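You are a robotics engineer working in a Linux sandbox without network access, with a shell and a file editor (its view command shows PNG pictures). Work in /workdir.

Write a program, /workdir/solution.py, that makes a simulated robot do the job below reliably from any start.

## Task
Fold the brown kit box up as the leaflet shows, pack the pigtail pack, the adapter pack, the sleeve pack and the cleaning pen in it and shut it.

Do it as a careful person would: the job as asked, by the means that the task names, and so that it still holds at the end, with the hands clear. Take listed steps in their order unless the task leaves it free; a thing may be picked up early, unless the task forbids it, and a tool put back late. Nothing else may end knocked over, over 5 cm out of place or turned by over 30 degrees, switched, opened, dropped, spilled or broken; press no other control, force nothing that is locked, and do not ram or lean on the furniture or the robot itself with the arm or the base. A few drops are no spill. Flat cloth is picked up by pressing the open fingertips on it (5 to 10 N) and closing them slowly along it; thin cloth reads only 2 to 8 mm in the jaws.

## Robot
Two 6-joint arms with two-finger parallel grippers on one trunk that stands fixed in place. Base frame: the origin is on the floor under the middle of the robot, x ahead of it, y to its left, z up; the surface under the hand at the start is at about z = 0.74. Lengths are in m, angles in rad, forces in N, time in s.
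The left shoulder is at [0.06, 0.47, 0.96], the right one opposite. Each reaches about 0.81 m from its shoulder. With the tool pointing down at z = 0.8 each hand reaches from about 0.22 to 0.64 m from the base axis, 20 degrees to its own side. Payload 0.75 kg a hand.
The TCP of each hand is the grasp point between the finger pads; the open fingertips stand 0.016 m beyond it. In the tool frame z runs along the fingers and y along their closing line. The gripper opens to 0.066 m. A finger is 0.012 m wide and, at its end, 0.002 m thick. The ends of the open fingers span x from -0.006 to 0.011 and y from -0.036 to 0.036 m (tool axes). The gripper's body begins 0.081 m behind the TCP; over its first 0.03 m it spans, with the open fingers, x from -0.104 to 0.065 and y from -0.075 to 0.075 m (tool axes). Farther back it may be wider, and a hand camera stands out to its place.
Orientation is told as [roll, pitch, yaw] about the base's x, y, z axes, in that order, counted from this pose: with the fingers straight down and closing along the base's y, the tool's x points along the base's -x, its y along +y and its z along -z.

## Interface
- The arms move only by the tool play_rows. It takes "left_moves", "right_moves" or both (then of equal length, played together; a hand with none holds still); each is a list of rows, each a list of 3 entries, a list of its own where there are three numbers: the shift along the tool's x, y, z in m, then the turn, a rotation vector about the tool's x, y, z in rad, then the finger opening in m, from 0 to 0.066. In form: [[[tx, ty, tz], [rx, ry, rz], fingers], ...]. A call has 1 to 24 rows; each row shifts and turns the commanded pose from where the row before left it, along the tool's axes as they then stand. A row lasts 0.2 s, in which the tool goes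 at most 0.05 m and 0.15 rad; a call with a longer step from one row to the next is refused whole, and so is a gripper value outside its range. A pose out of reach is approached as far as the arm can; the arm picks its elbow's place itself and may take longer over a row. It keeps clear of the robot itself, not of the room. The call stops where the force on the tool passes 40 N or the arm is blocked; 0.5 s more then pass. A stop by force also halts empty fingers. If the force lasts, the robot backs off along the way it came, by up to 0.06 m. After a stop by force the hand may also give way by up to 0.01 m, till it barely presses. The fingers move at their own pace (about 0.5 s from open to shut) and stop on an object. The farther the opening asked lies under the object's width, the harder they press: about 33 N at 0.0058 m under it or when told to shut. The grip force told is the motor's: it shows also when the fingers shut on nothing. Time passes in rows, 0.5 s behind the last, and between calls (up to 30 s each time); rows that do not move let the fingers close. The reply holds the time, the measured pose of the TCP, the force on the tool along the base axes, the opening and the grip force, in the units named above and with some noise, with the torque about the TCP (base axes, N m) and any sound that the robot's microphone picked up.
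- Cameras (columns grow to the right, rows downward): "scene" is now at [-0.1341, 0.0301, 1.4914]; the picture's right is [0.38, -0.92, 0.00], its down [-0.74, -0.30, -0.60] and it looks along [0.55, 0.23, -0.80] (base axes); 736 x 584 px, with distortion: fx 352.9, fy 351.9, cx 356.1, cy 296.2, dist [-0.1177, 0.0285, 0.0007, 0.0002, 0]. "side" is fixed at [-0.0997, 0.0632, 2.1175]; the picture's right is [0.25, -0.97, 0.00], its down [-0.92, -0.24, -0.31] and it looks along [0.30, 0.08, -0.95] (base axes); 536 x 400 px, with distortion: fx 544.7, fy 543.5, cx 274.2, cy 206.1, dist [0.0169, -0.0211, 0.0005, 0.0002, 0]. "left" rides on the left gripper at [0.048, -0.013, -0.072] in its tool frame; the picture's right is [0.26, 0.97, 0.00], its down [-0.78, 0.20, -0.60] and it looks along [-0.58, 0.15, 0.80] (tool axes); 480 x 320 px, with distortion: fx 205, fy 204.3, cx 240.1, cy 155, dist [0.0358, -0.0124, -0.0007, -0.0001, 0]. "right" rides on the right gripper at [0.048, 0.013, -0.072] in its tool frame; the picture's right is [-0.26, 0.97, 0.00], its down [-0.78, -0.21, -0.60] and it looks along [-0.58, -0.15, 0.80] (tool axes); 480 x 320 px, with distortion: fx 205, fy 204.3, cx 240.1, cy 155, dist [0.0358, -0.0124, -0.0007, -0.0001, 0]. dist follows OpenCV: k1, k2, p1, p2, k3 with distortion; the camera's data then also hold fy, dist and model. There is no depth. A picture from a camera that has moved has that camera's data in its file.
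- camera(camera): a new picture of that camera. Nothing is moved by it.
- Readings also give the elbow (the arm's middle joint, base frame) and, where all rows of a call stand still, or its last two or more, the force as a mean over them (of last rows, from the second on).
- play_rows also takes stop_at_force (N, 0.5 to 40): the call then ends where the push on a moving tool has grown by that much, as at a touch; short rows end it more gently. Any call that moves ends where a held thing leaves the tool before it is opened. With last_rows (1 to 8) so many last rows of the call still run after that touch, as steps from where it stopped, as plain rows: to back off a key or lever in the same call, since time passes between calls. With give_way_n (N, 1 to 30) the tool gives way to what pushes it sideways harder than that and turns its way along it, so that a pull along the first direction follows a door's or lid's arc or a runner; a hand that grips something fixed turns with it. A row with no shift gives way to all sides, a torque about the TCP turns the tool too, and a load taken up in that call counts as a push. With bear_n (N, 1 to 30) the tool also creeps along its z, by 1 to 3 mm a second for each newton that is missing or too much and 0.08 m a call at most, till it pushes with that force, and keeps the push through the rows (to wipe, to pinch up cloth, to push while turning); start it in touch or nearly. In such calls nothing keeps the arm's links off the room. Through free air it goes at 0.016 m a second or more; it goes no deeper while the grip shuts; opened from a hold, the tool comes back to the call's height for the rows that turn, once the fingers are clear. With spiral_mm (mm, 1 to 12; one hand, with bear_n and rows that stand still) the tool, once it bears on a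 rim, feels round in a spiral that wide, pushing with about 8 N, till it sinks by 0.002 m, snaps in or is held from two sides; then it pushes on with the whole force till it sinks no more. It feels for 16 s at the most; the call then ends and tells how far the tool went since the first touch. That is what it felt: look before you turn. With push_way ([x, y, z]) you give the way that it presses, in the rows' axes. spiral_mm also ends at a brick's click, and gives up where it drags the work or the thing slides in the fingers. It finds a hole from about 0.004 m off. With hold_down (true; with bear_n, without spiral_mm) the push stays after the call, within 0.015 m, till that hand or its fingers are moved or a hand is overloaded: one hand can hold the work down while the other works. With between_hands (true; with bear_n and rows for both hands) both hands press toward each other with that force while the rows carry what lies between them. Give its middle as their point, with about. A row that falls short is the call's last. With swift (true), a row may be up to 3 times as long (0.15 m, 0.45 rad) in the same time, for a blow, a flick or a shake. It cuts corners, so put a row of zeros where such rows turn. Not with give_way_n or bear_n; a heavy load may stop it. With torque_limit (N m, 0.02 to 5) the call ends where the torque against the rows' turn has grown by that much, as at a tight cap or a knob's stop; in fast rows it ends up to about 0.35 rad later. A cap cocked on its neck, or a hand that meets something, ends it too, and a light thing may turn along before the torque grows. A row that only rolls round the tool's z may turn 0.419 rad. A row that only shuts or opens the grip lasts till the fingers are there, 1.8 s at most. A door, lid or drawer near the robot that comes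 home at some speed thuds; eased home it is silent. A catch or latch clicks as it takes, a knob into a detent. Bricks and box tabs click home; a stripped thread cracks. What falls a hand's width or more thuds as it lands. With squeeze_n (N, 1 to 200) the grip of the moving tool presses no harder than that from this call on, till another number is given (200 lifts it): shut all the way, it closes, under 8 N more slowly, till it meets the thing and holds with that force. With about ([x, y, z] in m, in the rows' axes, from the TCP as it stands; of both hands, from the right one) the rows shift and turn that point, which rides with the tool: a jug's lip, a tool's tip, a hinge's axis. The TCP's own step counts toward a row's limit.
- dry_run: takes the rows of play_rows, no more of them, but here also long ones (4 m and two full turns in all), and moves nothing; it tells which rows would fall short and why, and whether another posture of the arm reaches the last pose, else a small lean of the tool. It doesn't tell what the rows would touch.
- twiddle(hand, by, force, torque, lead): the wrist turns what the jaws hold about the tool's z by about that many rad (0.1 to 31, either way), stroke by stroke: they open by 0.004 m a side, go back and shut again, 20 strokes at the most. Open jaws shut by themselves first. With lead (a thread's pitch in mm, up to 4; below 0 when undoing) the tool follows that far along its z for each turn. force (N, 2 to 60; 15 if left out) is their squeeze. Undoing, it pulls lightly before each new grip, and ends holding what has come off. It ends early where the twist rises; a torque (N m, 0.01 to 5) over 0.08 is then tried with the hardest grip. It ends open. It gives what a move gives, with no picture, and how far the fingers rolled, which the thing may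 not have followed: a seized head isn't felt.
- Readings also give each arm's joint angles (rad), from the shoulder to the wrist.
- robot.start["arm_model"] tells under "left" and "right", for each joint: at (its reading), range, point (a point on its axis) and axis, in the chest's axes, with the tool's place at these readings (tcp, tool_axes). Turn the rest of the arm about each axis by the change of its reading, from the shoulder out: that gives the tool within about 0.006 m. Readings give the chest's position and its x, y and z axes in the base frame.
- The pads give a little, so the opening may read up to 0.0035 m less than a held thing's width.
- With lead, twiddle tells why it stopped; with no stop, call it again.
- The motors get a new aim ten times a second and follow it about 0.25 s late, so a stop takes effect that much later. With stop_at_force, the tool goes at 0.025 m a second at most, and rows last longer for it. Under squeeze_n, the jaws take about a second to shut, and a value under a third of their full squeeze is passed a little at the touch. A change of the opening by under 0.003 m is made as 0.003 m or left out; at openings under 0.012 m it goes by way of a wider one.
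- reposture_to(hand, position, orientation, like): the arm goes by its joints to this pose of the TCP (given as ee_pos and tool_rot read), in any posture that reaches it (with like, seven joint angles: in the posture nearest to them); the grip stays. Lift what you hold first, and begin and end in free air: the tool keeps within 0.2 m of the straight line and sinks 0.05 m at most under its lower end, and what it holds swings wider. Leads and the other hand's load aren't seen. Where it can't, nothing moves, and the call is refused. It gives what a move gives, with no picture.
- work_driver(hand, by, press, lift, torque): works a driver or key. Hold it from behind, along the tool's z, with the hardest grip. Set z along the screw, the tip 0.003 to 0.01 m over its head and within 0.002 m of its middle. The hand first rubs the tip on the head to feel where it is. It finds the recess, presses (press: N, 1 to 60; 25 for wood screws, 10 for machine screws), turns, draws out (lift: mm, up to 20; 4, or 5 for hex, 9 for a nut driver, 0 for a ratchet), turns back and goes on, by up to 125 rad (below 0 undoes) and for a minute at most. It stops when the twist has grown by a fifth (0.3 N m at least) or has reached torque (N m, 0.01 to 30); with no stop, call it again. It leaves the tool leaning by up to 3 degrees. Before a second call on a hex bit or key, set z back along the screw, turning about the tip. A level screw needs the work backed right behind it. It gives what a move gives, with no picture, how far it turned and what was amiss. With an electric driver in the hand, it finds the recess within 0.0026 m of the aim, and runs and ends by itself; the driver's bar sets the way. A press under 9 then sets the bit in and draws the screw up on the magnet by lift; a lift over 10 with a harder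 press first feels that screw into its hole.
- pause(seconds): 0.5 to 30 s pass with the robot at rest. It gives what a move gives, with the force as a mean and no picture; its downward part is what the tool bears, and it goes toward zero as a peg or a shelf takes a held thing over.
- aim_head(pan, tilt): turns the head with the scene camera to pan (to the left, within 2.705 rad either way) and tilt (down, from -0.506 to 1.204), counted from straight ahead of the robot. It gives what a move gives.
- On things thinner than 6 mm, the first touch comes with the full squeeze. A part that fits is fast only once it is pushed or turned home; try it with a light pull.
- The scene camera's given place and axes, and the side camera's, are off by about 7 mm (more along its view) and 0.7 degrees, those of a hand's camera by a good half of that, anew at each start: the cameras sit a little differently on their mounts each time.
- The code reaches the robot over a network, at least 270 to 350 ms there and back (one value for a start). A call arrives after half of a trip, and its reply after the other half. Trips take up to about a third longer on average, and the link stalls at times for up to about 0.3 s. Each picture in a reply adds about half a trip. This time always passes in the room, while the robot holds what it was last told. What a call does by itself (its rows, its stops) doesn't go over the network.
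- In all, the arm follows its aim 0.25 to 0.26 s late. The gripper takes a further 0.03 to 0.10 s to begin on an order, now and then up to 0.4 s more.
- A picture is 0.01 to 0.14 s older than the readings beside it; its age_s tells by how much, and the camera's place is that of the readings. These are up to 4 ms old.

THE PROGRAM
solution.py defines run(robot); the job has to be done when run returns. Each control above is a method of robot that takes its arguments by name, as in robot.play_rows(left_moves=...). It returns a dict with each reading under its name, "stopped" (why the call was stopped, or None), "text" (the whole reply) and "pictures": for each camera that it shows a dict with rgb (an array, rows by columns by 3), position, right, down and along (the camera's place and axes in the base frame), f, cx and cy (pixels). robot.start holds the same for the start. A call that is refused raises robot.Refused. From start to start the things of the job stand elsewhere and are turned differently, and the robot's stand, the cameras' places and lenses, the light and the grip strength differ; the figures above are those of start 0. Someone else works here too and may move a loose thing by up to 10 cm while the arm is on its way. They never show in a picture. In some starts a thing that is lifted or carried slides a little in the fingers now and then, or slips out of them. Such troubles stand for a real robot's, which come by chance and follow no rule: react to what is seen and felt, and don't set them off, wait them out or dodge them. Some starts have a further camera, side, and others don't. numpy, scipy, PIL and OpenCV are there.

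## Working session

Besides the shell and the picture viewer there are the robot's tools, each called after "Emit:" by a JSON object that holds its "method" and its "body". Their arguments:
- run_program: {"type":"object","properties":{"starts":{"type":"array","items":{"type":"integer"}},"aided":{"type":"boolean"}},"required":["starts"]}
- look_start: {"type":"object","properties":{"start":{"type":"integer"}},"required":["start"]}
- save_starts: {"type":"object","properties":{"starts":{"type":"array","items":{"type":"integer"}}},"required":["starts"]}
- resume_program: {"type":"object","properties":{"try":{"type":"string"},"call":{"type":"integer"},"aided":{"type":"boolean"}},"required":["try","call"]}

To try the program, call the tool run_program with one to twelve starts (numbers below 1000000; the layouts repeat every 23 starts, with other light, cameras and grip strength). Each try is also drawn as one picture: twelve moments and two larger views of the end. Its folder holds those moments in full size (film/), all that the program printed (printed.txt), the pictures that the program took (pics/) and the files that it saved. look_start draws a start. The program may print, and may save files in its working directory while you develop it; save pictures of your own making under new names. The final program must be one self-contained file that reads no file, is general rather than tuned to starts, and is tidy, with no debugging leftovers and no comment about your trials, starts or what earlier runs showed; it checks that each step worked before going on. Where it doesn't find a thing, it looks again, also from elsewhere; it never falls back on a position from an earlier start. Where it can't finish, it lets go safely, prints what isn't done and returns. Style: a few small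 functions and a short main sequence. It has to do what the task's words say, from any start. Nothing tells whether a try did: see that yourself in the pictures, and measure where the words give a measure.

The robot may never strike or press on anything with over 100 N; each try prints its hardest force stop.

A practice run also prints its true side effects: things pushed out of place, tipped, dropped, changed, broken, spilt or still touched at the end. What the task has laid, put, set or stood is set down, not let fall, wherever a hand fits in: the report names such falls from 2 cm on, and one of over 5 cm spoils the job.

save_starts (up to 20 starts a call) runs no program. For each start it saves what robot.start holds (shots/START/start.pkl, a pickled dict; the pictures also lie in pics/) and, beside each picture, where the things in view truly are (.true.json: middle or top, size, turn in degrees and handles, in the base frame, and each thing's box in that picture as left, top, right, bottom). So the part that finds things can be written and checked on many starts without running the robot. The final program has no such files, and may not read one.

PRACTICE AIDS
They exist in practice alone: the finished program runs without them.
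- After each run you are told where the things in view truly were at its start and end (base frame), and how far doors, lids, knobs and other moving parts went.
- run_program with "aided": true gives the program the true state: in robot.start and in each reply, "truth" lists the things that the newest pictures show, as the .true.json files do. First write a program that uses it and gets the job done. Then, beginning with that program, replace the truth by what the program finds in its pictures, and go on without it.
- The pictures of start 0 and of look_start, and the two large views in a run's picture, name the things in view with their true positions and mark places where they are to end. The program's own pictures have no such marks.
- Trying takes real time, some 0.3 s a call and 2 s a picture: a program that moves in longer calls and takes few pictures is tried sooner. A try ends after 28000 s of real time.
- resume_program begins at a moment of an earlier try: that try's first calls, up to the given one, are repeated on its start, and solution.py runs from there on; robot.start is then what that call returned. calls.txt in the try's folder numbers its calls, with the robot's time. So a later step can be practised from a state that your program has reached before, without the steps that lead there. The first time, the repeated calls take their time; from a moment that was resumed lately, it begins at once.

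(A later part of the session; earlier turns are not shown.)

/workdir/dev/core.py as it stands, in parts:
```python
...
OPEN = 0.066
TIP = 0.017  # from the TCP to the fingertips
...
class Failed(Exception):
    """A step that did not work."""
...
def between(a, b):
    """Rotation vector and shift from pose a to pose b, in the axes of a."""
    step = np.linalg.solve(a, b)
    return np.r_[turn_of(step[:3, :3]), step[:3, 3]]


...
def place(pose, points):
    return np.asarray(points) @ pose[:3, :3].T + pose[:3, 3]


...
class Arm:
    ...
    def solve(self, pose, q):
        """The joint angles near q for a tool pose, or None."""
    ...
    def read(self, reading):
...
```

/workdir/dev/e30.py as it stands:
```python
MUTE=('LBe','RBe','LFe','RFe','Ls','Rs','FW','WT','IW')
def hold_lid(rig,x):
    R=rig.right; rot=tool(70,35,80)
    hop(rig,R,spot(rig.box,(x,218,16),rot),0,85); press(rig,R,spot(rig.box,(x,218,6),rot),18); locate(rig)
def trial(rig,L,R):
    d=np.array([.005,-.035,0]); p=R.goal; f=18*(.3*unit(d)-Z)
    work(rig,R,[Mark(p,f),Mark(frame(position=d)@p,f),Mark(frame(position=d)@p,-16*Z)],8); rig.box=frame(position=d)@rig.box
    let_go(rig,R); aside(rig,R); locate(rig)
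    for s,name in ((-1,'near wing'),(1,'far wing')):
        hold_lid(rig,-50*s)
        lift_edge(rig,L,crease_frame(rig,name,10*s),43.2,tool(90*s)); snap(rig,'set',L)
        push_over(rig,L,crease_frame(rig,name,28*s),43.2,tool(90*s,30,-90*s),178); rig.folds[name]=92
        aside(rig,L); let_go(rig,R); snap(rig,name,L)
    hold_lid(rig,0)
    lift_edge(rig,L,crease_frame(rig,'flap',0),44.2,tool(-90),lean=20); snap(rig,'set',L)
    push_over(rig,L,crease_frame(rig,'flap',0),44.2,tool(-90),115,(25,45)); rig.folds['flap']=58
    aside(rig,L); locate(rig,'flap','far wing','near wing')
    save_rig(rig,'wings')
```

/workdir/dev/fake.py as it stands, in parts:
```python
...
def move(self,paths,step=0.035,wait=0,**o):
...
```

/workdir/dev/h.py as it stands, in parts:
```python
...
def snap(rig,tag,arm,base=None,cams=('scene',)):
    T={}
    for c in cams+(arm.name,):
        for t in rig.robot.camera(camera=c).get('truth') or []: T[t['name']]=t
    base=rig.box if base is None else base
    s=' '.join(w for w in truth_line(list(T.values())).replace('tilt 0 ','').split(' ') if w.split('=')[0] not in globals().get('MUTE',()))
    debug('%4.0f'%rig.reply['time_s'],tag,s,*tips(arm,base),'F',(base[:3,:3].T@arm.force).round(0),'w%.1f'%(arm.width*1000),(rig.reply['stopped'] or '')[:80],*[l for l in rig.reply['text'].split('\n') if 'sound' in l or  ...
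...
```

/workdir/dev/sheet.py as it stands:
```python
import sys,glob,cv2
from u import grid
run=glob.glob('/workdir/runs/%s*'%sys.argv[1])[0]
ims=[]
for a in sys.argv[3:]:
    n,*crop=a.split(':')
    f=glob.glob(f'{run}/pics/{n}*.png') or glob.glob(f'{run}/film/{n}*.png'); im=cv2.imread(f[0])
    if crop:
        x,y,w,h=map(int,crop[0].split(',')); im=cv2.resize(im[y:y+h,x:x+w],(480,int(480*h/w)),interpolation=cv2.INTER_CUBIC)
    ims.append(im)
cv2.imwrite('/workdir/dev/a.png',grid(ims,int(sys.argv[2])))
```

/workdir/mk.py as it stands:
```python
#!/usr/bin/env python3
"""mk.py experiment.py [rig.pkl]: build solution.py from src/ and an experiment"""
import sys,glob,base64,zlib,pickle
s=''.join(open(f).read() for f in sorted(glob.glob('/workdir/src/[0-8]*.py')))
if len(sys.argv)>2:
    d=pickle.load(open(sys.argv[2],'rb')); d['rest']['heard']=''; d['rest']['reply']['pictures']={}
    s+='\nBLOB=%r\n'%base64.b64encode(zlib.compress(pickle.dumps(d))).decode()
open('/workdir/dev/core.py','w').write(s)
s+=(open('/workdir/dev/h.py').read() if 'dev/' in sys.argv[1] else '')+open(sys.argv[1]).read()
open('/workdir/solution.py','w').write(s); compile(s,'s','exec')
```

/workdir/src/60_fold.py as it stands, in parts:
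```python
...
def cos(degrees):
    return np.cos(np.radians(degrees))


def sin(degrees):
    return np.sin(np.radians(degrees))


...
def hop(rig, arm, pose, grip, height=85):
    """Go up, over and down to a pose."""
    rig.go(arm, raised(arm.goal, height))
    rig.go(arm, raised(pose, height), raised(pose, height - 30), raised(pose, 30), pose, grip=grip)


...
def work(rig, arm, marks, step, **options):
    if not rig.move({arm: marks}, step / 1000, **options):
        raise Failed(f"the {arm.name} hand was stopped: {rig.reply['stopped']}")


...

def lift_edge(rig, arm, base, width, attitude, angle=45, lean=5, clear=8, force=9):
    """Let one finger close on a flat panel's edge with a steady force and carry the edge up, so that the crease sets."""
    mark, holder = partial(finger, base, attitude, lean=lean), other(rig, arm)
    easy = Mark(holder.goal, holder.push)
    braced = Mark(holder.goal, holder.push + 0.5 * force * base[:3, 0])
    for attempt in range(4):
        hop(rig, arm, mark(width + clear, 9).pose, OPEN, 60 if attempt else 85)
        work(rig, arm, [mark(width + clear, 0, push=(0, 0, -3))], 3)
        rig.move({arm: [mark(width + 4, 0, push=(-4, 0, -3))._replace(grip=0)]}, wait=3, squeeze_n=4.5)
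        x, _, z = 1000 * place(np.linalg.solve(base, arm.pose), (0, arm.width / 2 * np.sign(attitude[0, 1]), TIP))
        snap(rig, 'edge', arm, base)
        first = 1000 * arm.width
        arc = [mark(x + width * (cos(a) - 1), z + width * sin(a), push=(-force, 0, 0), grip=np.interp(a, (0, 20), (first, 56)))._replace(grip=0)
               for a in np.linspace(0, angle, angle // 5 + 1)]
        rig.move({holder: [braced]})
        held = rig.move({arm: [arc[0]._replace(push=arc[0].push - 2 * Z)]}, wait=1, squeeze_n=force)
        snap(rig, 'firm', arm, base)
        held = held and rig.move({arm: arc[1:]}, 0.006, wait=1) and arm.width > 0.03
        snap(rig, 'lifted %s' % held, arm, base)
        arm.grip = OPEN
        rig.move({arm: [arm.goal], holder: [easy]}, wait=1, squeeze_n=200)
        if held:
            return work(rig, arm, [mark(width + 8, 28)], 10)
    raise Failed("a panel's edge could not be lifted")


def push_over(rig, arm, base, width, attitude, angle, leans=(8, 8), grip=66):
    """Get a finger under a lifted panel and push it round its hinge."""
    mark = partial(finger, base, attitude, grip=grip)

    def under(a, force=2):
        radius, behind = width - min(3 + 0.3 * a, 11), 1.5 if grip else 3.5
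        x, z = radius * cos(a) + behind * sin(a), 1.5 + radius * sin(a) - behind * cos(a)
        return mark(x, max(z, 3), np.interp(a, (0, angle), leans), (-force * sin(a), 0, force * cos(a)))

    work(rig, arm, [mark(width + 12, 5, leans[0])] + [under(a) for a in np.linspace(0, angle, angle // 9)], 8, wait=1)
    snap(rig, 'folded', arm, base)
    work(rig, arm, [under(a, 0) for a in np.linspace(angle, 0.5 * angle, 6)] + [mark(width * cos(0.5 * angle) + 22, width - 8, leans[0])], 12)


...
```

Emit:
{"method": "resume_program", "body": {"try": "063_start7", "call": 368, "aided": true}}

```text
start 7: the program ran to its end; ended at 802 s after 96 calls; force stops 0; side effects: kit box lid is still touched; picture: runs/065_start7/film.png
truly, at the start (base frame, m): brown kit box middle [0.398, 0.134, 0.741], turned 4.0 degrees; pigtail pack middle [0.546, -0.128, 0.75], turned 83.0 degrees; brown kit box inside top [0.398, 0.136, 0.743], turned 4.0 degrees; adapter pack middle [0.391, -0.226, 0.751], turned 18.0 degrees; sleeve pack middle [0.463, -0.126, 0.749], turned 102.0 degrees; cleaning pen middle [0.318, -0.105, 0.749], turned -67.0 degrees; brown kit box left side middle [0.28, 0.125, 0.741], turned to 0.0 degrees (shut 90.0, open 0.0); brown kit box inner wall middle [0.411, -0.043, 0.741], turned to -0.0 degrees (shut 90.0, open 0.0); brown kit box left back ear middle [0.271, 0.242, 0.741], turned to 0.0 degrees (shut 90.0, open 0.0); brown kit box back wall middle [0.389, 0.252, 0.741], turned to -0.0 degrees (shut 90.0, open 0.0); brown kit box left front ear middle [0.289, 0.008, 0.741], turned to -0.0 degrees (shut 90.0, open 0.0); brown kit box wall top middle [0.409, -0.013, 0.741], turned to -0.0 degrees (shut 90.0, open 0.0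); brown kit box front wall middle [0.407, 0.016, 0.741], turned to -0.0 degrees (shut 90.0, open 0.0); brown kit box right side middle [0.515, 0.143, 0.741], turned to 0.0 degrees (shut 90.0, open 0.0); brown kit box right back ear middle [0.506, 0.261, 0.741], turned to 0.0 degrees (shut 90.0, open 0.0); brown kit box left lid wing middle [0.272, 0.36, 0.741], turned to 0.0 degrees (shut 90.0, open 0.0)
truly, at the end (base frame, m): brown kit box middle [0.38, -0.121, 0.741], turned -1.0 degrees; pigtail pack middle [0.334, -0.146, 0.753], turned 85.0 degrees; brown kit box inside top [0.38, -0.119, 0.743], turned -1.0 degrees; adapter pack middle [0.342, -0.079, 0.754], turned 85.0 degrees; sleeve pack middle [0.417, -0.151, 0.752], turned 86.0 degrees; cleaning pen middle [0.388, -0.099, 0.752], turned -94.0 degrees; brown kit box lid middle [0.386, 0.11, 0.741], turned to 0.0 degrees (shut 90.0, open 0.0); brown kit box right lid wing middle [0.476, 0.111, 0.762], turned to 82.5 degrees (shut 90.0, open 0.0); brown kit box back wall middle [0.383, -0.003, 0.741], turned to -0.0 degrees (shut 90.0, open 0.0); brown kit box left lid wing middle [0.301, 0.116, 0.762], turned to 95.8 degrees (shut 90.0, open 0.0); brown kit box right back ear middle [0.445, -0.035, 0.768], turned to 91.7 degrees (shut 90.0, open 0.0); brown kit box lid flap middle [0.389, 0.218, 0.742], turned to 0.9 degrees (shut 90.0, open 0.0); brown kit box left back ear middle [0.32, -0.032, 0.768], turned to 92.0 degrees (shut 90.0, open 0.0); brown kit box right side middle [0.472, -0.123, 0.768], turned to 89.6 degrees (shut 90.0, open 0.0); brown kit box left side middle [0.288, -0.119, 0.768], turned to 89.6 degrees (shut 90.0, open 0.0); brown kit box inner wall middle [0.378, -0.206, 0.768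], turned to 85.9 degrees (shut 90.0, open 0.0)
truly, parts that move: brown kit box left side turns from 90 (shut) to 0 (open) degrees: 0 at the start, 0 to 89.6 on the way, 89.6 at the end; brown kit box inner wall turns from 90 (shut) to 0 (open) degrees: -0 at the start, -0 to 85.9 on the way, 85.9 at the end; brown kit box left back ear turns from 90 (shut) to 0 (open) degrees: 0 at the start, 0 to 92 on the way, 92 at the end; brown kit box back wall turns from 90 (shut) to 0 (open) degrees: -0 at the start, -0 to -0 on the way, -0 at the end; brown kit box left front ear turns from 90 (shut) to 0 (open) degrees: -0 at the start, -0 to -0 on the way, -0 at the end; brown kit box wall top turns from 90 (shut) to 0 (open) degrees: -0 at the start, -0 to 93.4 on the way, 93.4 at the end; brown kit box front wall turns from 90 (shut) to 0 (open) degrees: -0 at the start, -0 to 89.5 on the way, 89.5 at the end; brown kit box right side turns from 90 (shut) to 0 (open) degrees: 0 at the start, 0 to 89.6 on the way, 89.6 at the end
.5 -0.7] F [12. -9.  9.] w59.3 
 689 firm box [0.375, -0.121, 0.742] yaw -5.0 | [-14.6   1.8   4.4] [44.7  0.8 -0.7] F [17. -5. 12.] w59.5 
 693 lifted True box [0.375, -0.122, 0.741] yaw -5.0 | Lw=47 [-26.    1.5  35.9] [32.8  1.2 31.1] F [16. -6.  3.] w59.0 
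 696 set box [0.375, -0.122, 0.742] yaw -5.0 | Lw=20 [-73.1 253.5  33.4] [-138.7  253.6   27.7] F [ 4. -6. -4.] w65.8 
 705 folded box [0.375, -0.121, 0.741] yaw -5.0 | Lw=172 [-97.   6.  17.] [-31.6   6.5   8.1] F [ 9. -6. 16.] w66.0 
 716 near wing box [0.376, -0.12, 0.741] yaw -5.0 | Lw=96 [-172.4  440.5  322.4] [-144.   499.8  322.1] F [ 2. -1. -3.] w65.8 
located [ 0.3836 -0.1221  0.74  ] -4.4 {} 157
  723 truth box [0.375, -0.122, 0.742] yaw -5.0 tilt 0 | Lw=96 LBe=92 Ls=90 Rs=90 IW=86 WT=93 
 733 edge box [0.375, -0.122, 0.742] yaw -4.0 | Lw=96 [41.3 -2.6  1.2] [-16.5  -2.4   6.3] F [ 20. -10.  -3.] w58.0 
 736 firm box [0.377, -0.121, 0.742] yaw -3.0 | Rw=2 Lw=96 [38.7  1.3  2.9] [-18.8   0.7   8.3] F [27. -7. -4.] w57.7 
 740 lifted True box [0.378, -0.12, 0.742] yaw -3.0 | Lw=96 Rw=10 [-14.4 -29.7  27.8] [-56.8 -27.1  34. ] F [ 13. -10.  -4.] w42.9 
 744 set box [0.378, -0.121, 0.742] yaw -3.0 | Lw=96 Rw=10 [138.1 251.8  27.1] [ 72.8 251.8  32.9] F [-12.   8.   2.] w65.5 
 752 folded box [0.381, -0.119, 0.742] yaw -1.0 | Lw=96 Rw=154 [-23.7  -0.3  12.2] [-88.7  -0.5  19.8] F [ 3.  1. 11.] w65.5 
 762 far wing box [0.382, -0.119, 0.741] yaw -1.0 | Lw=96 Rw=82 [-175.7  439.7  319.3] [-147.3  498.8  318.6] F [ 5. -3.  2.] w65.5 
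located [ 0.3894 -0.1205  0.74  ] -1.3 {} 182
  769 truth box [0.381, -0.12, 0.741] yaw -1.0 tilt 0 | Rw=82 Lw=96 RBe=92 LBe=92 Rs=90 Ls=90 IW=86 
 778 edge box [0.381, -0.121, 0.741] yaw -1.0 | Rw=82 Lw=96 [-9.6 -1.5 21.5] [45.  -0.4  1.5] F [13.  6. 14.] w58.2 
 782 firm box [0.38, -0.121, 0.741] yaw -1.0 | Rw=82 Lw=96 [-8.6 -1.3 20.6] [44.4 -0.7  1.4] F [18.  4.  4.] w56.4 
 785 lifted True box [0.38, -0.121, 0.741] yaw -1.0 | Fl=1 Rw=82 Lw=96 [-41.6  15.6  54.3] [-8.2 13.5 41.2] F [ 1.  2. -4.] w35.9 
 789 set box [0.38, -0.121, 0.741] yaw -1.0 | Fl=1 Rw=82 Lw=96 [ -0.6 304.9  50.8] [ -0.7 366.8  28. ] F [ 6. -4. -4.] w66.0 
 794 folded box [0.38, -0.121, 0.741] yaw -1.0 | Fl=1 Rw=82 Lw=96 [-66.8   8.5  77.3] [-20.3   8.5  30.4] F [1. 3. 4.] w66.0 
located [ 0.3885 -0.1216  0.74  ] -1.4 {'flap': 1, 'far wing': 89, 'near wing': 94} 196
  800 truth box [0.38, -0.121, 0.741] yaw -1.0 tilt 0 | Rw=82 Lw=96 RBe=92 Fl=1 LBe=92 Rs=90 Ls=90 IW=86 
saved wings at time 800.5
```

```bash
cd /workdir && cat $(ls -d runs/* | tail -1)/printed.txt | grep -v truth | head -12
```

```text
located [ 0.3806 -0.119   0.74  ] -5.0 {} 297
located [ 0.3824 -0.1211  0.74  ] -4.2 {} 242
 685 edge box [0.375, -0.121, 0.742] yaw -5.0 | [-14.2   1.4   4.4] [44.8  0.5 -0.7] F [12. -9.  9.] w59.3 
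 689 firm box [0.375, -0.121, 0.742] yaw -5.0 | [-14.6   1.8   4.4] [44.7  0.8 -0.7] F [17. -5. 12.] w59.5 
 693 lifted True box [0.375, -0.122, 0.741] yaw -5.0 | Lw=47 [-26.    1.5  35.9] [32.8  1.2 31.1] F [16. -6.  3.] w59.0 
 696 set box [0.375, -0.122, 0.742] yaw -5.0 | Lw=20 [-73.1 253.5  33.4] [-138.7  253.6   27.7] F [ 4. -6. -4.] w65.8 
 705 folded box [0.375, -0.121, 0.741] yaw -5.0 | Lw=172 [-97.   6.  17.] [-31.6   6.5   8.1] F [ 9. -6. 16.] w66.0 
 716 near wing box [0.376, -0.12, 0.741] yaw -5.0 | Lw=96 [-172.4  440.5  322.4] [-144.   499.8  322.1] F [ 2. -1. -3.] w65.8 
located [ 0.3836 -0.1221  0.74  ] -4.4 {} 157
 733 edge box [0.375, -0.122, 0.742] yaw -4.0 | Lw=96 [41.3 -2.6  1.2] [-16.5  -2.4   6.3] F [ 20. -10.  -3.] w58.0 
 736 firm box [0.377, -0.121, 0.742] yaw -3.0 | Rw=2 Lw=96 [38.7  1.3  2.9] [-18.8   0.7   8.3] F [27. -7. -4.] w57.7 
 740 lifted True box [0.378, -0.12, 0.742] yaw -3.0 | Lw=96 Rw=10 [-14.4 -29.7  27.8] [-56.8 -27.1  34. ] F [ 13. -10.  -4.] w42.9 
```

```bash
cd /workdir && python3 - <<'EOF'
s=open('src/60_fold.py').read()
a=s.index('def lift_edge'); b=s.index('def push_over')
s=s[:a]+'''def lift_edge(rig, arm, base, width, attitude, angle=45, lean=5, clear=8, force=8):
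    """Let one finger close on a flat panel's edge with a steady force and carry the edge up, so that the crease sets."""
    mark = partial(finger, base, attitude, lean=lean)
    for attempt in range(4):
        hop(rig, arm, mark(width + clear, 9).pose, OPEN, 60 if attempt else 85)
        work(rig, arm, [mark(width + clear, 0, push=(0, 0, -3))], 3)
        rig.move({arm: [mark(width + 4, 0, push=(-4, 0, -3))._replace(grip=0)]}, wait=3, squeeze_n=4.5)
        snap(rig, 'edge', arm, base)
        first = 1000 * arm.width
        x = 1000 * place(np.linalg.solve(base, arm.pose), (0, arm.width / 2 * np.sign(attitude[0, 1]), TIP))[0]
        rig.move({arm: [mark(x, 0, push=(-3, 0, -10), grip=first)._replace(grip=0)]}, wait=1)
        snap(rig, 'seated', arm, base)
        z = 1000 * place(np.linalg.solve(base, arm.pose), (0, arm.width / 2 * np.sign(attitude[0, 1]), TIP))[2]
        arc = [mark(x + width * (cos(a) - 1), z + width * sin(a), push=(-force, 0, 0), grip=np.interp(a, (0, 20), (first, 56)))._replace(grip=0)
               for a in np.linspace(0, angle, angle // 5 + 1)]
        held = rig.move({arm: [arc[0]._replace(push=arc[0].push - 6 * Z)]}, wait=1, squeeze_n=force)
        snap(rig, 'firm', arm, base)
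        held = held and rig.move({arm: arc}, 0.006, wait=1) and np.linalg.norm(between(arm.goal, arm.pose)[3:]) < 0.015
        snap(rig, 'lifted %s' % held, arm, base)
        arm.grip = OPEN
        rig.move({arm: [arm.goal]}, wait=1, squeeze_n=200)
        if held:
            return work(rig, arm, [mark(width + 8, 28)], 10)
    raise Failed("a panel's edge could not be lifted")


'''+s[b:]
s=s.replace('''    snap(rig, 'folded', arm, base)
''','''    if angle > 160:
        work(rig, arm, [under(angle, 9)], 8, wait=1)
    snap(rig, 'folded', arm, base)
''')
open('src/60_fold.py','w').write(s)
s=open('dev/e30.py').read()
s=s.replace("def hold_lid(rig,x):","def hold_lid(rig,x,y=218):").replace("(x,218,","(x,y,").replace("hold_lid(rig,0)","hold_lid(rig,0,200)").replace(",lean=20)",")")
open('dev/e30.py','w').write(s)
EOF
./mk.py dev/e30.py dev/lidheld7.pkl && dev/fake.py
```

```text
ok, about 127 s
```

Emit:
{"method": "resume_program", "body": {"try": "063_start7", "call": 368, "aided": true}}

```text
start 7: the program ran to its end; ended at 892 s after 175 calls; force stops 1, the hardest at 46 N; side effects: kit box lid is still touched; picture: runs/066_start7/film.png
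truly, at the start (base frame, m): brown kit box middle [0.398, 0.134, 0.741], turned 4.0 degrees; pigtail pack middle [0.546, -0.128, 0.75], turned 83.0 degrees; brown kit box inside top [0.398, 0.136, 0.743], turned 4.0 degrees; adapter pack middle [0.391, -0.226, 0.751], turned 18.0 degrees; sleeve pack middle [0.463, -0.126, 0.749], turned 102.0 degrees; cleaning pen middle [0.318, -0.105, 0.749], turned -67.0 degrees; brown kit box left side middle [0.28, 0.125, 0.741], turned to 0.0 degrees (shut 90.0, open 0.0); brown kit box inner wall middle [0.411, -0.043, 0.741], turned to -0.0 degrees (shut 90.0, open 0.0); brown kit box left back ear middle [0.271, 0.242, 0.741], turned to 0.0 degrees (shut 90.0, open 0.0); brown kit box back wall middle [0.389, 0.252, 0.741], turned to -0.0 degrees (shut 90.0, open 0.0); brown kit box left front ear middle [0.289, 0.008, 0.741], turned to -0.0 degrees (shut 90.0, open 0.0); brown kit box wall top middle [0.409, -0.013, 0.741], turned to -0.0 degrees (shut 90.0, open 0.0); brown kit box front wall middle [0.407, 0.016, 0.741], turned to -0.0 degrees (shut 90.0, open 0.0); brown kit box right side middle [0.515, 0.143, 0.741], turned to 0.0 degrees (shut 90.0, open 0.0); brown kit box right back ear middle [0.506, 0.261, 0.741], turned to 0.0 degrees (shut 90.0, open 0.0); brown kit box left lid wing middle [0.272, 0.36, 0.741], turned to 0.0 degrees (shut 90.0, open 0.0)
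truly, at the end (base frame, m): brown kit box middle [0.38, -0.124, 0.742], turned -1.0 degrees; pigtail pack middle [0.334, -0.149, 0.753], turned 85.0 degrees; brown kit box inside top [0.38, -0.122, 0.743], turned -1.0 degrees; adapter pack middle [0.341, -0.081, 0.754], turned 86.0 degrees; sleeve pack middle [0.416, -0.152, 0.752], turned 87.0 degrees; cleaning pen middle [0.386, -0.1, 0.752], turned -92.0 degrees; brown kit box lid flap middle [0.383, 0.208, 0.758], turned to 48.2 degrees (shut 90.0, open 0.0); brown kit box lid middle [0.382, 0.107, 0.741], turned to 0.0 degrees (shut 90.0, open 0.0); brown kit box back wall middle [0.381, -0.006, 0.741], turned to -0.0 degrees (shut 90.0, open 0.0); brown kit box right lid wing middle [0.484, 0.11, 0.756], turned to 44.6 degrees (shut 90.0, open 0.0); brown kit box right back ear middle [0.443, -0.037, 0.768], turned to 91.7 degrees (shut 90.0, open 0.0); brown kit box left lid wing middle [0.295, 0.112, 0.762], turned to 88.1 degrees (shut 90.0, open 0.0); brown kit box left back ear middle [0.318, -0.036, 0.768], turned to 91.9 degrees (shut 90.0, open 0.0); brown kit box right side middle [0.471, -0.125, 0.768], turned to 89.6 degrees (shut 90.0, open 0.0); brown kit box left side middle [0.288, -0.123, 0.768], turned to 89.6 degrees (shut 90.0, open 0.0); brown kit box inner wall middle [0.379, -0.209, 0.768], turned to 85.9 degrees (shut 90.0, open 0.0)
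truly, parts that move: brown kit box left side turns from 90 (shut) to 0 (open) degrees: 0 at the start, 0 to 89.6 on the way, 89.6 at the end; brown kit box inner wall turns from 90 (shut) to 0 (open) degrees: -0 at the start, -0 to 85.9 on the way, 85.9 at the end; brown kit box left back ear turns from 90 (shut) to 0 (open) degrees: 0 at the start, 0 to 92 on the way, 91.9 at the end; brown kit box back wall turns from 90 (shut) to 0 (open) degrees: -0 at the start, -0.1 to 0.2 on the way, -0 at the end; brown kit box left front ear turns from 90 (shut) to 0 (open) degrees: -0 at the start, -0 to -0 on the way, -0 at the end; brown kit box wall top turns from 90 (shut) to 0 (open) degrees: -0 at the start, -0 to 93.4 on the way, 93.3 at the end; brown kit box front wall turns from 90 (shut) to 0 (open) degrees: -0 at the start, -0 to 89.5 on the way, 89.5 at the end; brown kit box right side turns from 90 (shut) to 0 (open) degrees: 0 at the start, 0 to 89.6 on the way, 89.6 at the end
 1.0 | Lw=88 Rw=75 [-22.    4.6   2.8] [-87.5   3.4  10.9] F [ 9. -0. 10.] w66.0 
 807 far wing box [0.384, -0.116, 0.741] yaw 1.0 | Lw=88 Rw=45 [-182.9  442.   322.7] [-155.1  501.6  322.5] F [ 4. -3.  2.] w65.8 
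located [ 0.3881 -0.1136  0.74  ] -3.2 {} 84
  814 truth box [0.383, -0.118, 0.742] yaw 1.0 tilt 0 | Rw=45 RBe=92 Lw=88 LBe=92 Rs=90 Ls=90 IW=86 
 823 edge box [0.383, -0.118, 0.742] yaw 1.0 | Rw=45 Lw=88 [-15.   -0.8   5.7] [41.5 -0.   0.8] F [11.  7. 10.] w56.7 
 826 seated box [0.382, -0.118, 0.742] yaw 1.0 | Rw=45 Lw=88 [-14.8  -0.9   5.8] [41.4 -0.1  0.9] F [10.  5. 17.] w56.4 
 828 firm box [0.381, -0.119, 0.741] yaw 0.0 | Rw=45 Lw=88 [-13.9  -2.9   5.6] [40.  -2.1  0.7] F [15.  2.  1.] w54.1 
 833 lifted False box [0.381, -0.12, 0.742] yaw 0.0 | Fl=41 Rw=45 Lw=88 [-46.4  -2.3  52.4] [-3.8 -4.3 47.2] F [ 4. -1.  1.] w42.9 
 841 edge box [0.381, -0.12, 0.742] yaw 0.0 | Fl=41 Rw=45 Lw=88 [-21.   -1.1   6.7] [37.7 -0.8  1.2] F [ 8.  4. 10.] w59.0 
 844 seated box [0.381, -0.12, 0.742] yaw 0.0 | Fl=48 Rw=45 Lw=88 [-10.4   1.1   3.7] [20.2  1.1  1.1] F [ 9.  6. 15.] w30.7 
 847 firm box [0.381, -0.12, 0.742] yaw 0.0 | Fl=80 Rw=45 Lw=88 [-21.4   7.    3.5] [-4.1  6.4  1.7] F [ 5. -1. -2.] w17.4 
 851 lifted False box [0.381, -0.12, 0.742] yaw 0.0 | Fl=86 Lid=3 Rw=45 Lw=88 [-8.9  8.  22.6] [-5.5  8.  22.3] F [ 11.   2. -14.] w3.4 
 860 edge box [0.38, -0.121, 0.742] yaw 0.0 | Fl=57 Rw=45 Lw=88 [-24.2   4.    5.6] [19.3  3.1  1.1] F [3. 2. 2.] w43.7 
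 862 seated box [0.38, -0.121, 0.742] yaw 0.0 | Fl=82 Rw=45 Lw=88 [-12.1   3.1   3.5] [-4.4  3.   2.8] F [11.  9. 19.] w7.8 
 865 firm box [0.38, -0.121, 0.742] yaw 0.0 | Fl=86 Rw=45 Lw=88 [-11.5   1.9   2.9] [-5.5  1.8  2.4] F [13.  0. -1.] w6.0 
 869 lifted False box [0.38, -0.121, 0.742] yaw 0.0 | Fl=82 Lid=6 Rw=45 Lw=88 [-13.    1.4  20.5] [-7.   1.5 20.1] F [ 18.   2. -16.] w6.0 
 878 edge box [0.38, -0.122, 0.742] yaw 0.0 | Fl=57 Rw=45 Lw=88 [-26.4   4.9   6.1] [16.2  3.7  1.6] F [1. 0. 1.] w42.9 
 881 seated box [0.38, -0.122, 0.742] yaw 0.0 | Fl=85 Rw=45 Lw=88 [-13.1   3.3   3.3] [-6.3  3.2  2.8] F [11. 10. 18.] w6.8 
 883 firm box [0.38, -0.122, 0.742] yaw 0.0 | Fl=86 Rw=45 Lw=88 [-13.    3.2   2.9] [-6.5  3.2  2.3] F [14.  4.  2.] w6.5 
 887 lifted False box [0.38, -0.124, 0.742] yaw -1.0 | Fl=80 Lid=4 Rw=45 Lw=88 [-11.3   0.2  16.9] [-8.7  0.3 16.7] F [ 1. -1. -0.] w2.6 stopped in row 12 (right hand): the force on the tool passed its limit at 46 N (
FAILED a panel's edge could not be lifted
```

```bash
cd /workdir && cat $(ls -d runs/* | tail -1)/printed.txt | grep -v truth | head -16 | cut -c1-170
```

```text
located [ 0.3804 -0.1191  0.74  ] -5.1 {} 291
located [ 0.3819 -0.1214  0.74  ] -4.3 {} 243
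 685 edge box [0.374, -0.122, 0.742] yaw -5.0 | [-14.3   1.    4.2] [44.8  0.2 -0.8] F [12. -9.  9.] w59.3 
 688 seated box [0.374, -0.122, 0.742] yaw -5.0 | [-8.   0.6  3.6] [44.4  0.  -0.6] F [ 7. -1. 21.] w52.5 
 691 firm box [0.376, -0.124, 0.742] yaw -5.0 | [-8.7  1.7  3.7] [40.5  1.4 -0.6] F [14. -3.  1.] w49.4 
 695 lifted True box [0.376, -0.124, 0.742] yaw -5.0 | Lw=48 [-24.    1.7  37. ] [25.2  1.6 32.5] F [13. -3.  0.] w49.4 
 699 set box [0.376, -0.124, 0.742] yaw -5.0 | Lw=21 [-73.8 253.7  33.9] [-139.5  253.9   28.3] F [ 4. -7. -4.] w66.0 
 708 folded box [0.376, -0.125, 0.742] yaw -5.0 | Lw=172 [-98.6   4.4  16.2] [-33.7   6.4   7.7] F [-0.  2. 15.] w65.5 
 720 near wing box [0.377, -0.124, 0.741] yaw -5.0 | Lw=98 [-172.5  440.   322.2] [-144.3  499.7  321.9] F [ 1. -1. -4.] w66.0 
located [ 0.3846 -0.1261  0.74  ] -5.1 {} 150
 737 edge box [0.376, -0.126, 0.742] yaw -5.0 | Lw=92 [41.8 -2.3  1.4] [-16.2  -2.4   6.8] F [17. -6. -5.] w58.2 
 740 seated box [0.376, -0.126, 0.742] yaw -5.0 | Lw=92 [41.5 -1.6  1.1] [-12.4  -1.7   5.5] F [10. -3. 16.] w54.1 
 742 firm box [0.376, -0.124, 0.742] yaw -4.0 | Lw=92 [36.5  2.2  1.1] [-14.9   1.7   6.3] F [24. -6. -2.] w51.7 
 747 lifted False box [0.376, -0.124, 0.742] yaw -3.0 | Lw=92 Rw=5 [-13.4 -26.8  28. ] [-44.3 -25.   32.3] F [ 9. -7. -5.] w31.2 
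 755 edge box [0.376, -0.124, 0.742] yaw -3.0 | Rw=7 Lw=92 [34.4 -4.   2.9] [-14.5  -3.9   7.7] F [ 4.  2. -2.] w49.1 
 758 seated box [0.376, -0.123, 0.742] yaw -3.0 | Rw=5 Lw=92 [34.1 -3.5  1.2] [-12.   -3.5   5. ] F [18. -9.  1.] w46.3 
```

```bash
cd /workdir && cat $(ls -d runs/* | tail -1)/printed.txt | grep -v truth | sed -n 12,32p | cut -c1-170; ls runs/066_start7/pics | grep left.png | tr '\n' ' '
```

```text
 740 seated box [0.376, -0.126, 0.742] yaw -5.0 | Lw=92 [41.5 -1.6  1.1] [-12.4  -1.7   5.5] F [10. -3. 16.] w54.1 
 742 firm box [0.376, -0.124, 0.742] yaw -4.0 | Lw=92 [36.5  2.2  1.1] [-14.9   1.7   6.3] F [24. -6. -2.] w51.7 
 747 lifted False box [0.376, -0.124, 0.742] yaw -3.0 | Lw=92 Rw=5 [-13.4 -26.8  28. ] [-44.3 -25.   32.3] F [ 9. -7. -5.] w31.2 
 755 edge box [0.376, -0.124, 0.742] yaw -3.0 | Rw=7 Lw=92 [34.4 -4.   2.9] [-14.5  -3.9   7.7] F [ 4.  2. -2.] w49.1 
 758 seated box [0.376, -0.123, 0.742] yaw -3.0 | Rw=5 Lw=92 [34.1 -3.5  1.2] [-12.   -3.5   5. ] F [18. -9.  1.] w46.3 
 760 firm box [0.378, -0.121, 0.742] yaw -2.0 | Rw=6 Lw=91 [29.2  2.4  1.3] [-16.    1.8   6.1] F [15. -0. -3.] w45.5 
 765 lifted False box [0.378, -0.121, 0.742] yaw -2.0 | Rw=88 Lw=91 [-5.9 -9.9 34.5] [-36.9  -9.4  38.2] F [ 7.  0. -3.] w31.2 
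 774 edge box [0.378, -0.121, 0.742] yaw -2.0 | Rw=42 Lw=91 [ 21.3 -17.1   0.7] [-21.6 -15.7   5.4] F [10. -7. -3.] w43.2 
 776 seated box [0.378, -0.121, 0.742] yaw -2.0 | Rw=76 Lw=91 [ -5.1 -13.3   2.5] [-15.9 -13.1   3.6] F [-1.  2.  4.] w10.9 
 779 firm box [0.378, -0.12, 0.742] yaw -1.0 | Rw=82 Lw=91 [-13.5 -12.3   2.9] [-16.6 -12.3   3.3] F [11. -3. -4.] w3.1 
 783 lifted True box [0.384, -0.114, 0.756] yaw 2.0 tilt 9 | Rw=75 Lw=90 [-22.7  -2.1  30.3] [-26.   -2.1  30.7] F [ 26. -10. -10.] w3.4 
 787 set box [0.383, -0.116, 0.742] yaw 1.0 | Lw=88 Rw=45 [139.5 251.1  27.3] [ 74.  251.3  33.4] F [-12.   9.   2.] w65.8 
 796 folded box [0.383, -0.116, 0.742] yaw 1.0 | Lw=88 Rw=75 [-22.    4.6   2.8] [-87.5   3.4  10.9] F [ 9. -0. 10.] w66.0 
 807 far wing box [0.384, -0.116, 0.741] yaw 1.0 | Lw=88 Rw=45 [-182.9  442.   322.7] [-155.1  501.6  322.5] F [ 4. -3.  2.] w65.8 
located [ 0.3881 -0.1136  0.74  ] -3.2 {} 84
 823 edge box [0.383, -0.118, 0.742] yaw 1.0 | Rw=45 Lw=88 [-15.   -0.8   5.7] [41.5 -0.   0.8] F [11.  7. 10.] w56.7 
 826 seated box [0.382, -0.118, 0.742] yaw 1.0 | Rw=45 Lw=88 [-14.8  -0.9   5.8] [41.4 -0.1  0.9] F [10.  5. 17.] w56.4 
 828 firm box [0.381, -0.119, 0.741] yaw 0.0 | Rw=45 Lw=88 [-13.9  -2.9   5.6] [40.  -2.1  0.7] F [15.  2.  1.] w54.1 
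 833 lifted False box [0.381, -0.12, 0.742] yaw 0.0 | Fl=41 Rw=45 Lw=88 [-46.4  -2.3  52.4] [-3.8 -4.3 47.2] F [ 4. -1.  1.] w42.9 
 841 edge box [0.381, -0.12, 0.742] yaw 0.0 | Fl=41 Rw=45 Lw=88 [-21.   -1.1   6.7] [37.7 -0.8  1.2] F [ 8.  4. 10.] w59.0 
 844 seated box [0.381, -0.12, 0.742] yaw 0.0 | Fl=48 Rw=45 Lw=88 [-10.4   1.1   3.7] [20.2  1.1  1.1] F [ 9.  6. 15.] w30.7 
447_left.png 450_left.png 453_left.png 456_left.png 460_left.png 465_left.png 470_left.png 481_left.png 484_left.png 487_left.png 490_left.png 497_left.png 500_left.png 503_left.png 506_left.png 513_left.png 516_left.png 519_left.png 522_left.png 526_left.png 531_left.png 536_left.png 547_left.png 550_left.png 553_left.png 556_left.png 563_left.png 566_left.png 569_left.png 572_left.png 579_left.png 582_left.png 585_left.png 588_left.png 595_left.png 598_left.png 601_left.png 605_left.png 
```

```bash
cd /workdir && python3 dev/sheet.py 066 3 447:250,60,150,100 450:250,60,150,100 453:250,60,150,100 481:120,60,150,100 484:120,60,150,100 487:120,60,150,100 497:120,60,150,100 500:120,60,150,100 503:120,60,150,100
```

```text
(no output)
```

View /workdir/dev/a.png

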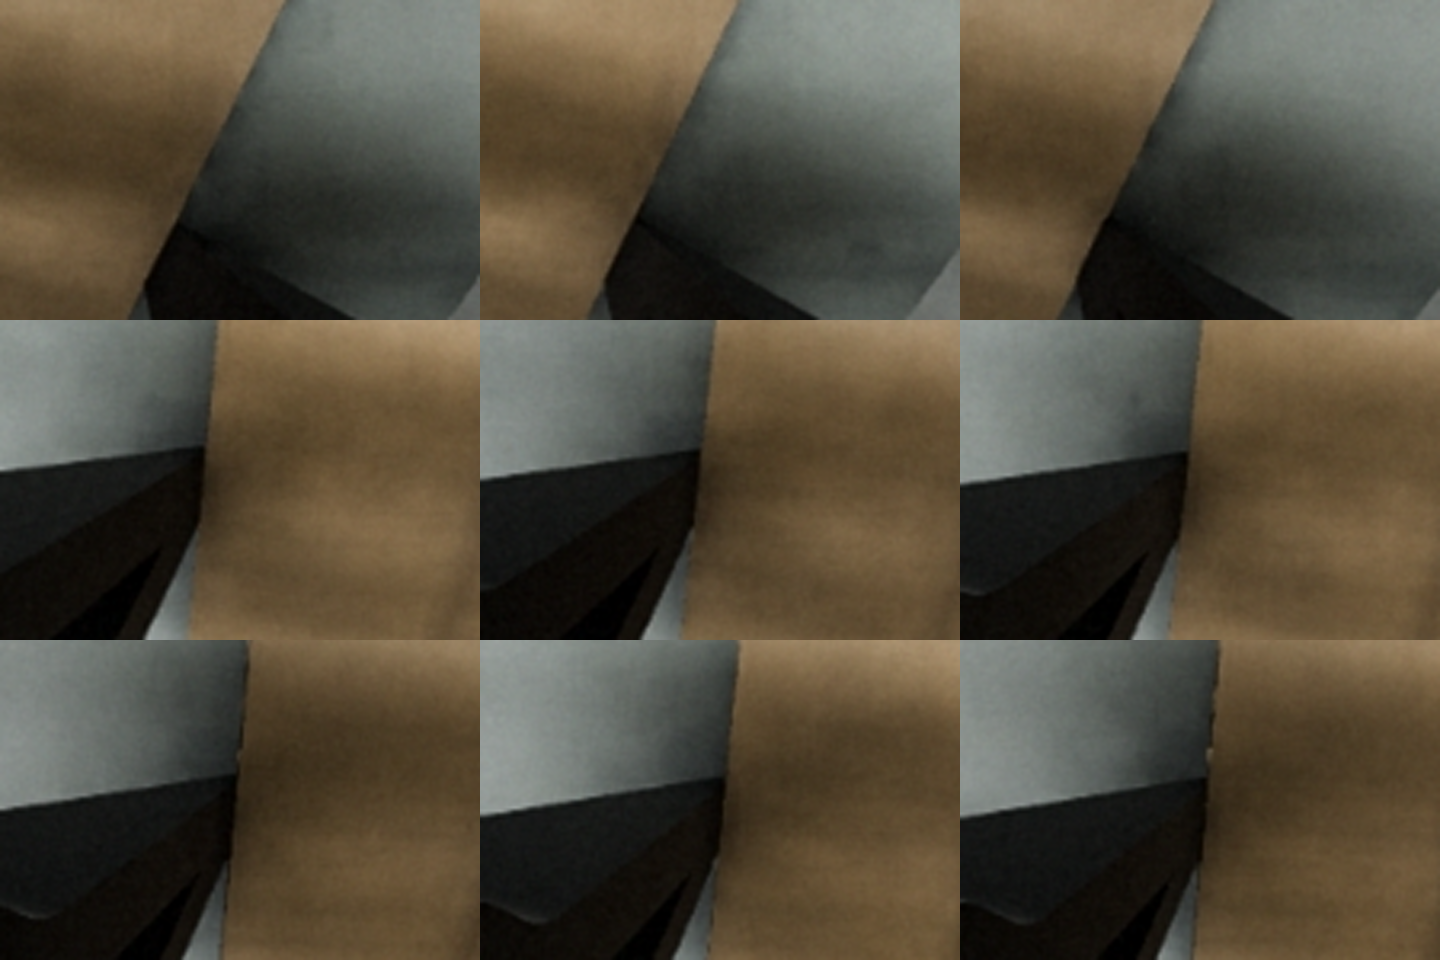

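```bash
cd /workdir && python3 - <<'EOF'
s=open('src/60_fold.py').read()
a=s.index('def lift_edge'); b=s.index('def push_over')
s=s[:a]+'''def lift_edge(rig, arm, base, width, attitude, angles=(21, 33), lean=6, clear=8, force=8):
    """Let one finger close on a flat panel's edge with a steady force and carry the edge up, further each time, so that the crease sets."""
    mark = partial(finger, base, attitude, lean=lean)

    def tip():
        return 1000 * place(np.linalg.solve(base, arm.pose), (0, arm.width / 2 * np.sign(attitude[0, 1]), TIP))

    hop(rig, arm, mark(width + clear, 12).pose, OPEN)
    for angle in angles:
        work(rig, arm, [mark(width + clear, 9), mark(width + clear, 0, push=(0, 0, -3))], 4)
        rig.move({arm: [mark(width + 4, 0, push=(-4, 0, -3))._replace(grip=0)]}, wait=3, squeeze_n=4.5)
        x, first = tip()[0], 1000 * arm.width
        rig.move({arm: [mark(x, 0, push=(-4, 0, -8), grip=first)._replace(grip=0)]}, wait=1)
        snap(rig, 'seated', arm, base)
        z = tip()[2]
        arc = [mark(x + width * (cos(a) - 1), z + width * sin(a), push=(-force, 0, 0), grip=first)._replace(grip=0) for a in np.linspace(0, angle, angle // 4)]
        rig.move({arm: [arc[0]._replace(push=arc[0].push - 5 * Z)] + arc}, 0.006, wait=1, squeeze_n=force)
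        snap(rig, 'lifted', arm, base)
        arm.grip = OPEN
        rig.move({arm: [arm.goal]}, wait=1, squeeze_n=200)
        work(rig, arm, [mark(width + clear, width * sin(angle))], 10)
        snap(rig, 'set', arm, base)


'''+s[b:]
open('src/60_fold.py','w').write(s)
s=open('dev/e30.py').read()
s=s.replace("-50*s","-35*s").replace("; snap(rig,'set',L)","")
open('dev/e30.py','w').write(s)
EOF
./mk.py dev/e30.py dev/lidheld7.pkl && dev/fake.py
```

```text
ok, about 152 s
```

Emit:
{"method": "resume_program", "body": {"try": "063_start7", "call": 368, "aided": true}}

```text
start 7: the program ran to its end; ended at 743 s after 53 calls; force stops 0; side effects: kit box lid is still touched; picture: runs/067_start7/film.png
truly, at the start (base frame, m): brown kit box middle [0.398, 0.134, 0.741], turned 4.0 degrees; pigtail pack middle [0.546, -0.128, 0.75], turned 83.0 degrees; brown kit box inside top [0.398, 0.136, 0.743], turned 4.0 degrees; adapter pack middle [0.391, -0.226, 0.751], turned 18.0 degrees; sleeve pack middle [0.463, -0.126, 0.749], turned 102.0 degrees; cleaning pen middle [0.318, -0.105, 0.749], turned -67.0 degrees; brown kit box left side middle [0.28, 0.125, 0.741], turned to 0.0 degrees (shut 90.0, open 0.0); brown kit box inner wall middle [0.411, -0.043, 0.741], turned to -0.0 degrees (shut 90.0, open 0.0); brown kit box left back ear middle [0.271, 0.242, 0.741], turned to 0.0 degrees (shut 90.0, open 0.0); brown kit box back wall middle [0.389, 0.252, 0.741], turned to -0.0 degrees (shut 90.0, open 0.0); brown kit box left front ear middle [0.289, 0.008, 0.741], turned to -0.0 degrees (shut 90.0, open 0.0); brown kit box wall top middle [0.409, -0.013, 0.741], turned to -0.0 degrees (shut 90.0, open 0.0); brown kit box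 front wall middle [0.407, 0.016, 0.741], turned to -0.0 degrees (shut 90.0, open 0.0); brown kit box right side middle [0.515, 0.143, 0.741], turned to 0.0 degrees (shut 90.0, open 0.0); brown kit box right back ear middle [0.506, 0.261, 0.741], turned to 0.0 degrees (shut 90.0, open 0.0); brown kit box left lid wing middle [0.272, 0.36, 0.741], turned to 0.0 degrees (shut 90.0, open 0.0)
truly, at the end (base frame, m): brown kit box middle [0.375, -0.126, 0.742], turned -6.0 degrees; pigtail pack middle [0.327, -0.147, 0.753], turned 80.0 degrees; brown kit box inside top [0.376, -0.124, 0.743], turned -6.0 degrees; adapter pack middle [0.34, -0.081, 0.754], turned 80.0 degrees; sleeve pack middle [0.409, -0.159, 0.752], turned 82.0 degrees; cleaning pen middle [0.384, -0.104, 0.752], turned -98.0 degrees; brown kit box right lid wing middle [0.507, 0.096, 0.742], turned to 0.1 degrees (shut 90.0, open 0.0); brown kit box lid middle [0.399, 0.104, 0.741], turned to 0.0 degrees (shut 90.0, open 0.0); brown kit box left lid wing middle [0.292, 0.118, 0.745], turned to 10.4 degrees (shut 90.0, open 0.0); brown kit box back wall middle [0.387, -0.008, 0.741], turned to -0.0 degrees (shut 90.0, open 0.0); brown kit box left back ear middle [0.322, -0.033, 0.768], turned to 92.0 degrees (shut 90.0, open 0.0); brown kit box lid flap middle [0.41, 0.212, 0.742], turned to 0.1 degrees (shut 90.0, open 0.0); brown kit box left side middle [0.284, -0.117, 0.768], turned to 89.6 degrees (shut 90.0, open 0.0); brown kit box right side middle [0.467, -0.135, 0.768], turned to 89.6 degrees (shut 90.0, open 0.0); leaflet middle [0.74, 0.234, 0.873], turned -98.0 degrees; brown kit box inner wall middle [0.367, -0.21, 0.768], turned to 85.9 degrees (shut 90.0, open 0.0)
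truly, parts that move: brown kit box left side turns from 90 (shut) to 0 (open) degrees: 0 at the start, 0 to 89.6 on the way, 89.6 at the end; brown kit box inner wall turns from 90 (shut) to 0 (open) degrees: -0 at the start, -0 to 85.9 on the way, 85.9 at the end; brown kit box left back ear turns from 90 (shut) to 0 (open) degrees: 0 at the start, 0 to 92 on the way, 92 at the end; brown kit box back wall turns from 90 (shut) to 0 (open) degrees: -0 at the start, -0 to -0 on the way, -0 at the end; brown kit box left front ear turns from 90 (shut) to 0 (open) degrees: -0 at the start, -0 to -0 on the way, -0 at the end; brown kit box wall top turns from 90 (shut) to 0 (open) degrees: -0 at the start, -0 to 93.4 on the way, 93.4 at the end; brown kit box front wall turns from 90 (shut) to 0 (open) degrees: -0 at the start, -0 to 89.5 on the way, 89.5 at the end; brown kit box right side turns from 90 (shut) to 0 (open) degrees: 0 at the start, 0 to 89.6 on the way, 89.6 at the end
located [ 0.3804 -0.1191  0.74  ] -5.1 {} 291
  666 truth box [0.376, -0.119, 0.741] yaw -5.0 tilt 0 | WT=93 FW=90 IW=86 Ls=90 Rs=90 
located [ 0.383 -0.121  0.74 ] -4.2 {} 236
  675 truth box [0.375, -0.121, 0.742] yaw -5.0 tilt 0 | RBe=92 LBe=92 Rs=90 Ls=90 IW=86 
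 687 seated box [0.375, -0.121, 0.742] yaw -5.0 | [-13.5   0.6   5.8] [44.7  0.3 -0.3] F [ 7. -2. 16.] w58.5 
 690 lifted box [0.375, -0.123, 0.742] yaw -5.0 | Lw=15 [-15.6   0.6  17. ] [39.7  0.6 11. ] F [ 10.   2. -10.] w55.6 
 694 set box [0.375, -0.123, 0.742] yaw -5.0 | [-12.9   1.5  21.5] [52.3  1.3 14.9] F [-4.  6. -4.] w65.5 
 700 seated box [0.375, -0.123, 0.742] yaw -5.0 | [-15.    0.8   5.3] [40.3  0.5 -0.5] F [10. -6. 13.] w55.6 
 704 lifted box [0.376, -0.124, 0.742] yaw -6.0 | Lw=28 [-20.    1.7  25.3] [33.   1.3 19.7] F [13. -2. -6.] w53.3 
 708 set box [0.376, -0.124, 0.742] yaw -6.0 | Lw=9 [-14.8   1.8  28.7] [50.9  1.7 21.8] F [-5.  6. -4.] w66.0 
 718 folded box [0.376, -0.124, 0.742] yaw -6.0 | Lw=10 [-97.8   1.4  12.6] [-32.6   2.8   4. ] F [-4.  0. 13.] w65.8 
 729 near wing box [0.376, -0.124, 0.741] yaw -6.0 | Lw=10 [-172.9  440.2  321.6] [-144.3  499.6  321.3] F [ 1. -1. -3.] w66.0 
located [ 0.3846 -0.1263  0.74  ] -5.4 {} 150
  736 truth box [0.375, -0.126, 0.742] yaw -6.0 tilt 0 | Lw=10 LBe=92 Ls=90 Rs=90 IW=86 WT=93 
FAILED the left hand does not reach [0.516 0.117 0.76 ]
```

```bash
cd /workdir && cat $(ls -d runs/* | tail -1)/printed.txt | grep -v truth | grep -v seated | head -14 | cut -c1-170
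```

```text
located [ 0.3804 -0.1191  0.74  ] -5.1 {} 291
located [ 0.383 -0.121  0.74 ] -4.2 {} 236
 690 lifted box [0.375, -0.123, 0.742] yaw -5.0 | Lw=15 [-15.6   0.6  17. ] [39.7  0.6 11. ] F [ 10.   2. -10.] w55.6 
 694 set box [0.375, -0.123, 0.742] yaw -5.0 | [-12.9   1.5  21.5] [52.3  1.3 14.9] F [-4.  6. -4.] w65.5 
 704 lifted box [0.376, -0.124, 0.742] yaw -6.0 | Lw=28 [-20.    1.7  25.3] [33.   1.3 19.7] F [13. -2. -6.] w53.3 
 708 set box [0.376, -0.124, 0.742] yaw -6.0 | Lw=9 [-14.8   1.8  28.7] [50.9  1.7 21.8] F [-5.  6. -4.] w66.0 
 718 folded box [0.376, -0.124, 0.742] yaw -6.0 | Lw=10 [-97.8   1.4  12.6] [-32.6   2.8   4. ] F [-4.  0. 13.] w65.8 
 729 near wing box [0.376, -0.124, 0.741] yaw -6.0 | Lw=10 [-172.9  440.2  321.6] [-144.3  499.6  321.3] F [ 1. -1. -3.] w66.0 
located [ 0.3846 -0.1263  0.74  ] -5.4 {} 150
FAILED the left hand does not reach [0.516 0.117 0.76 ]
```

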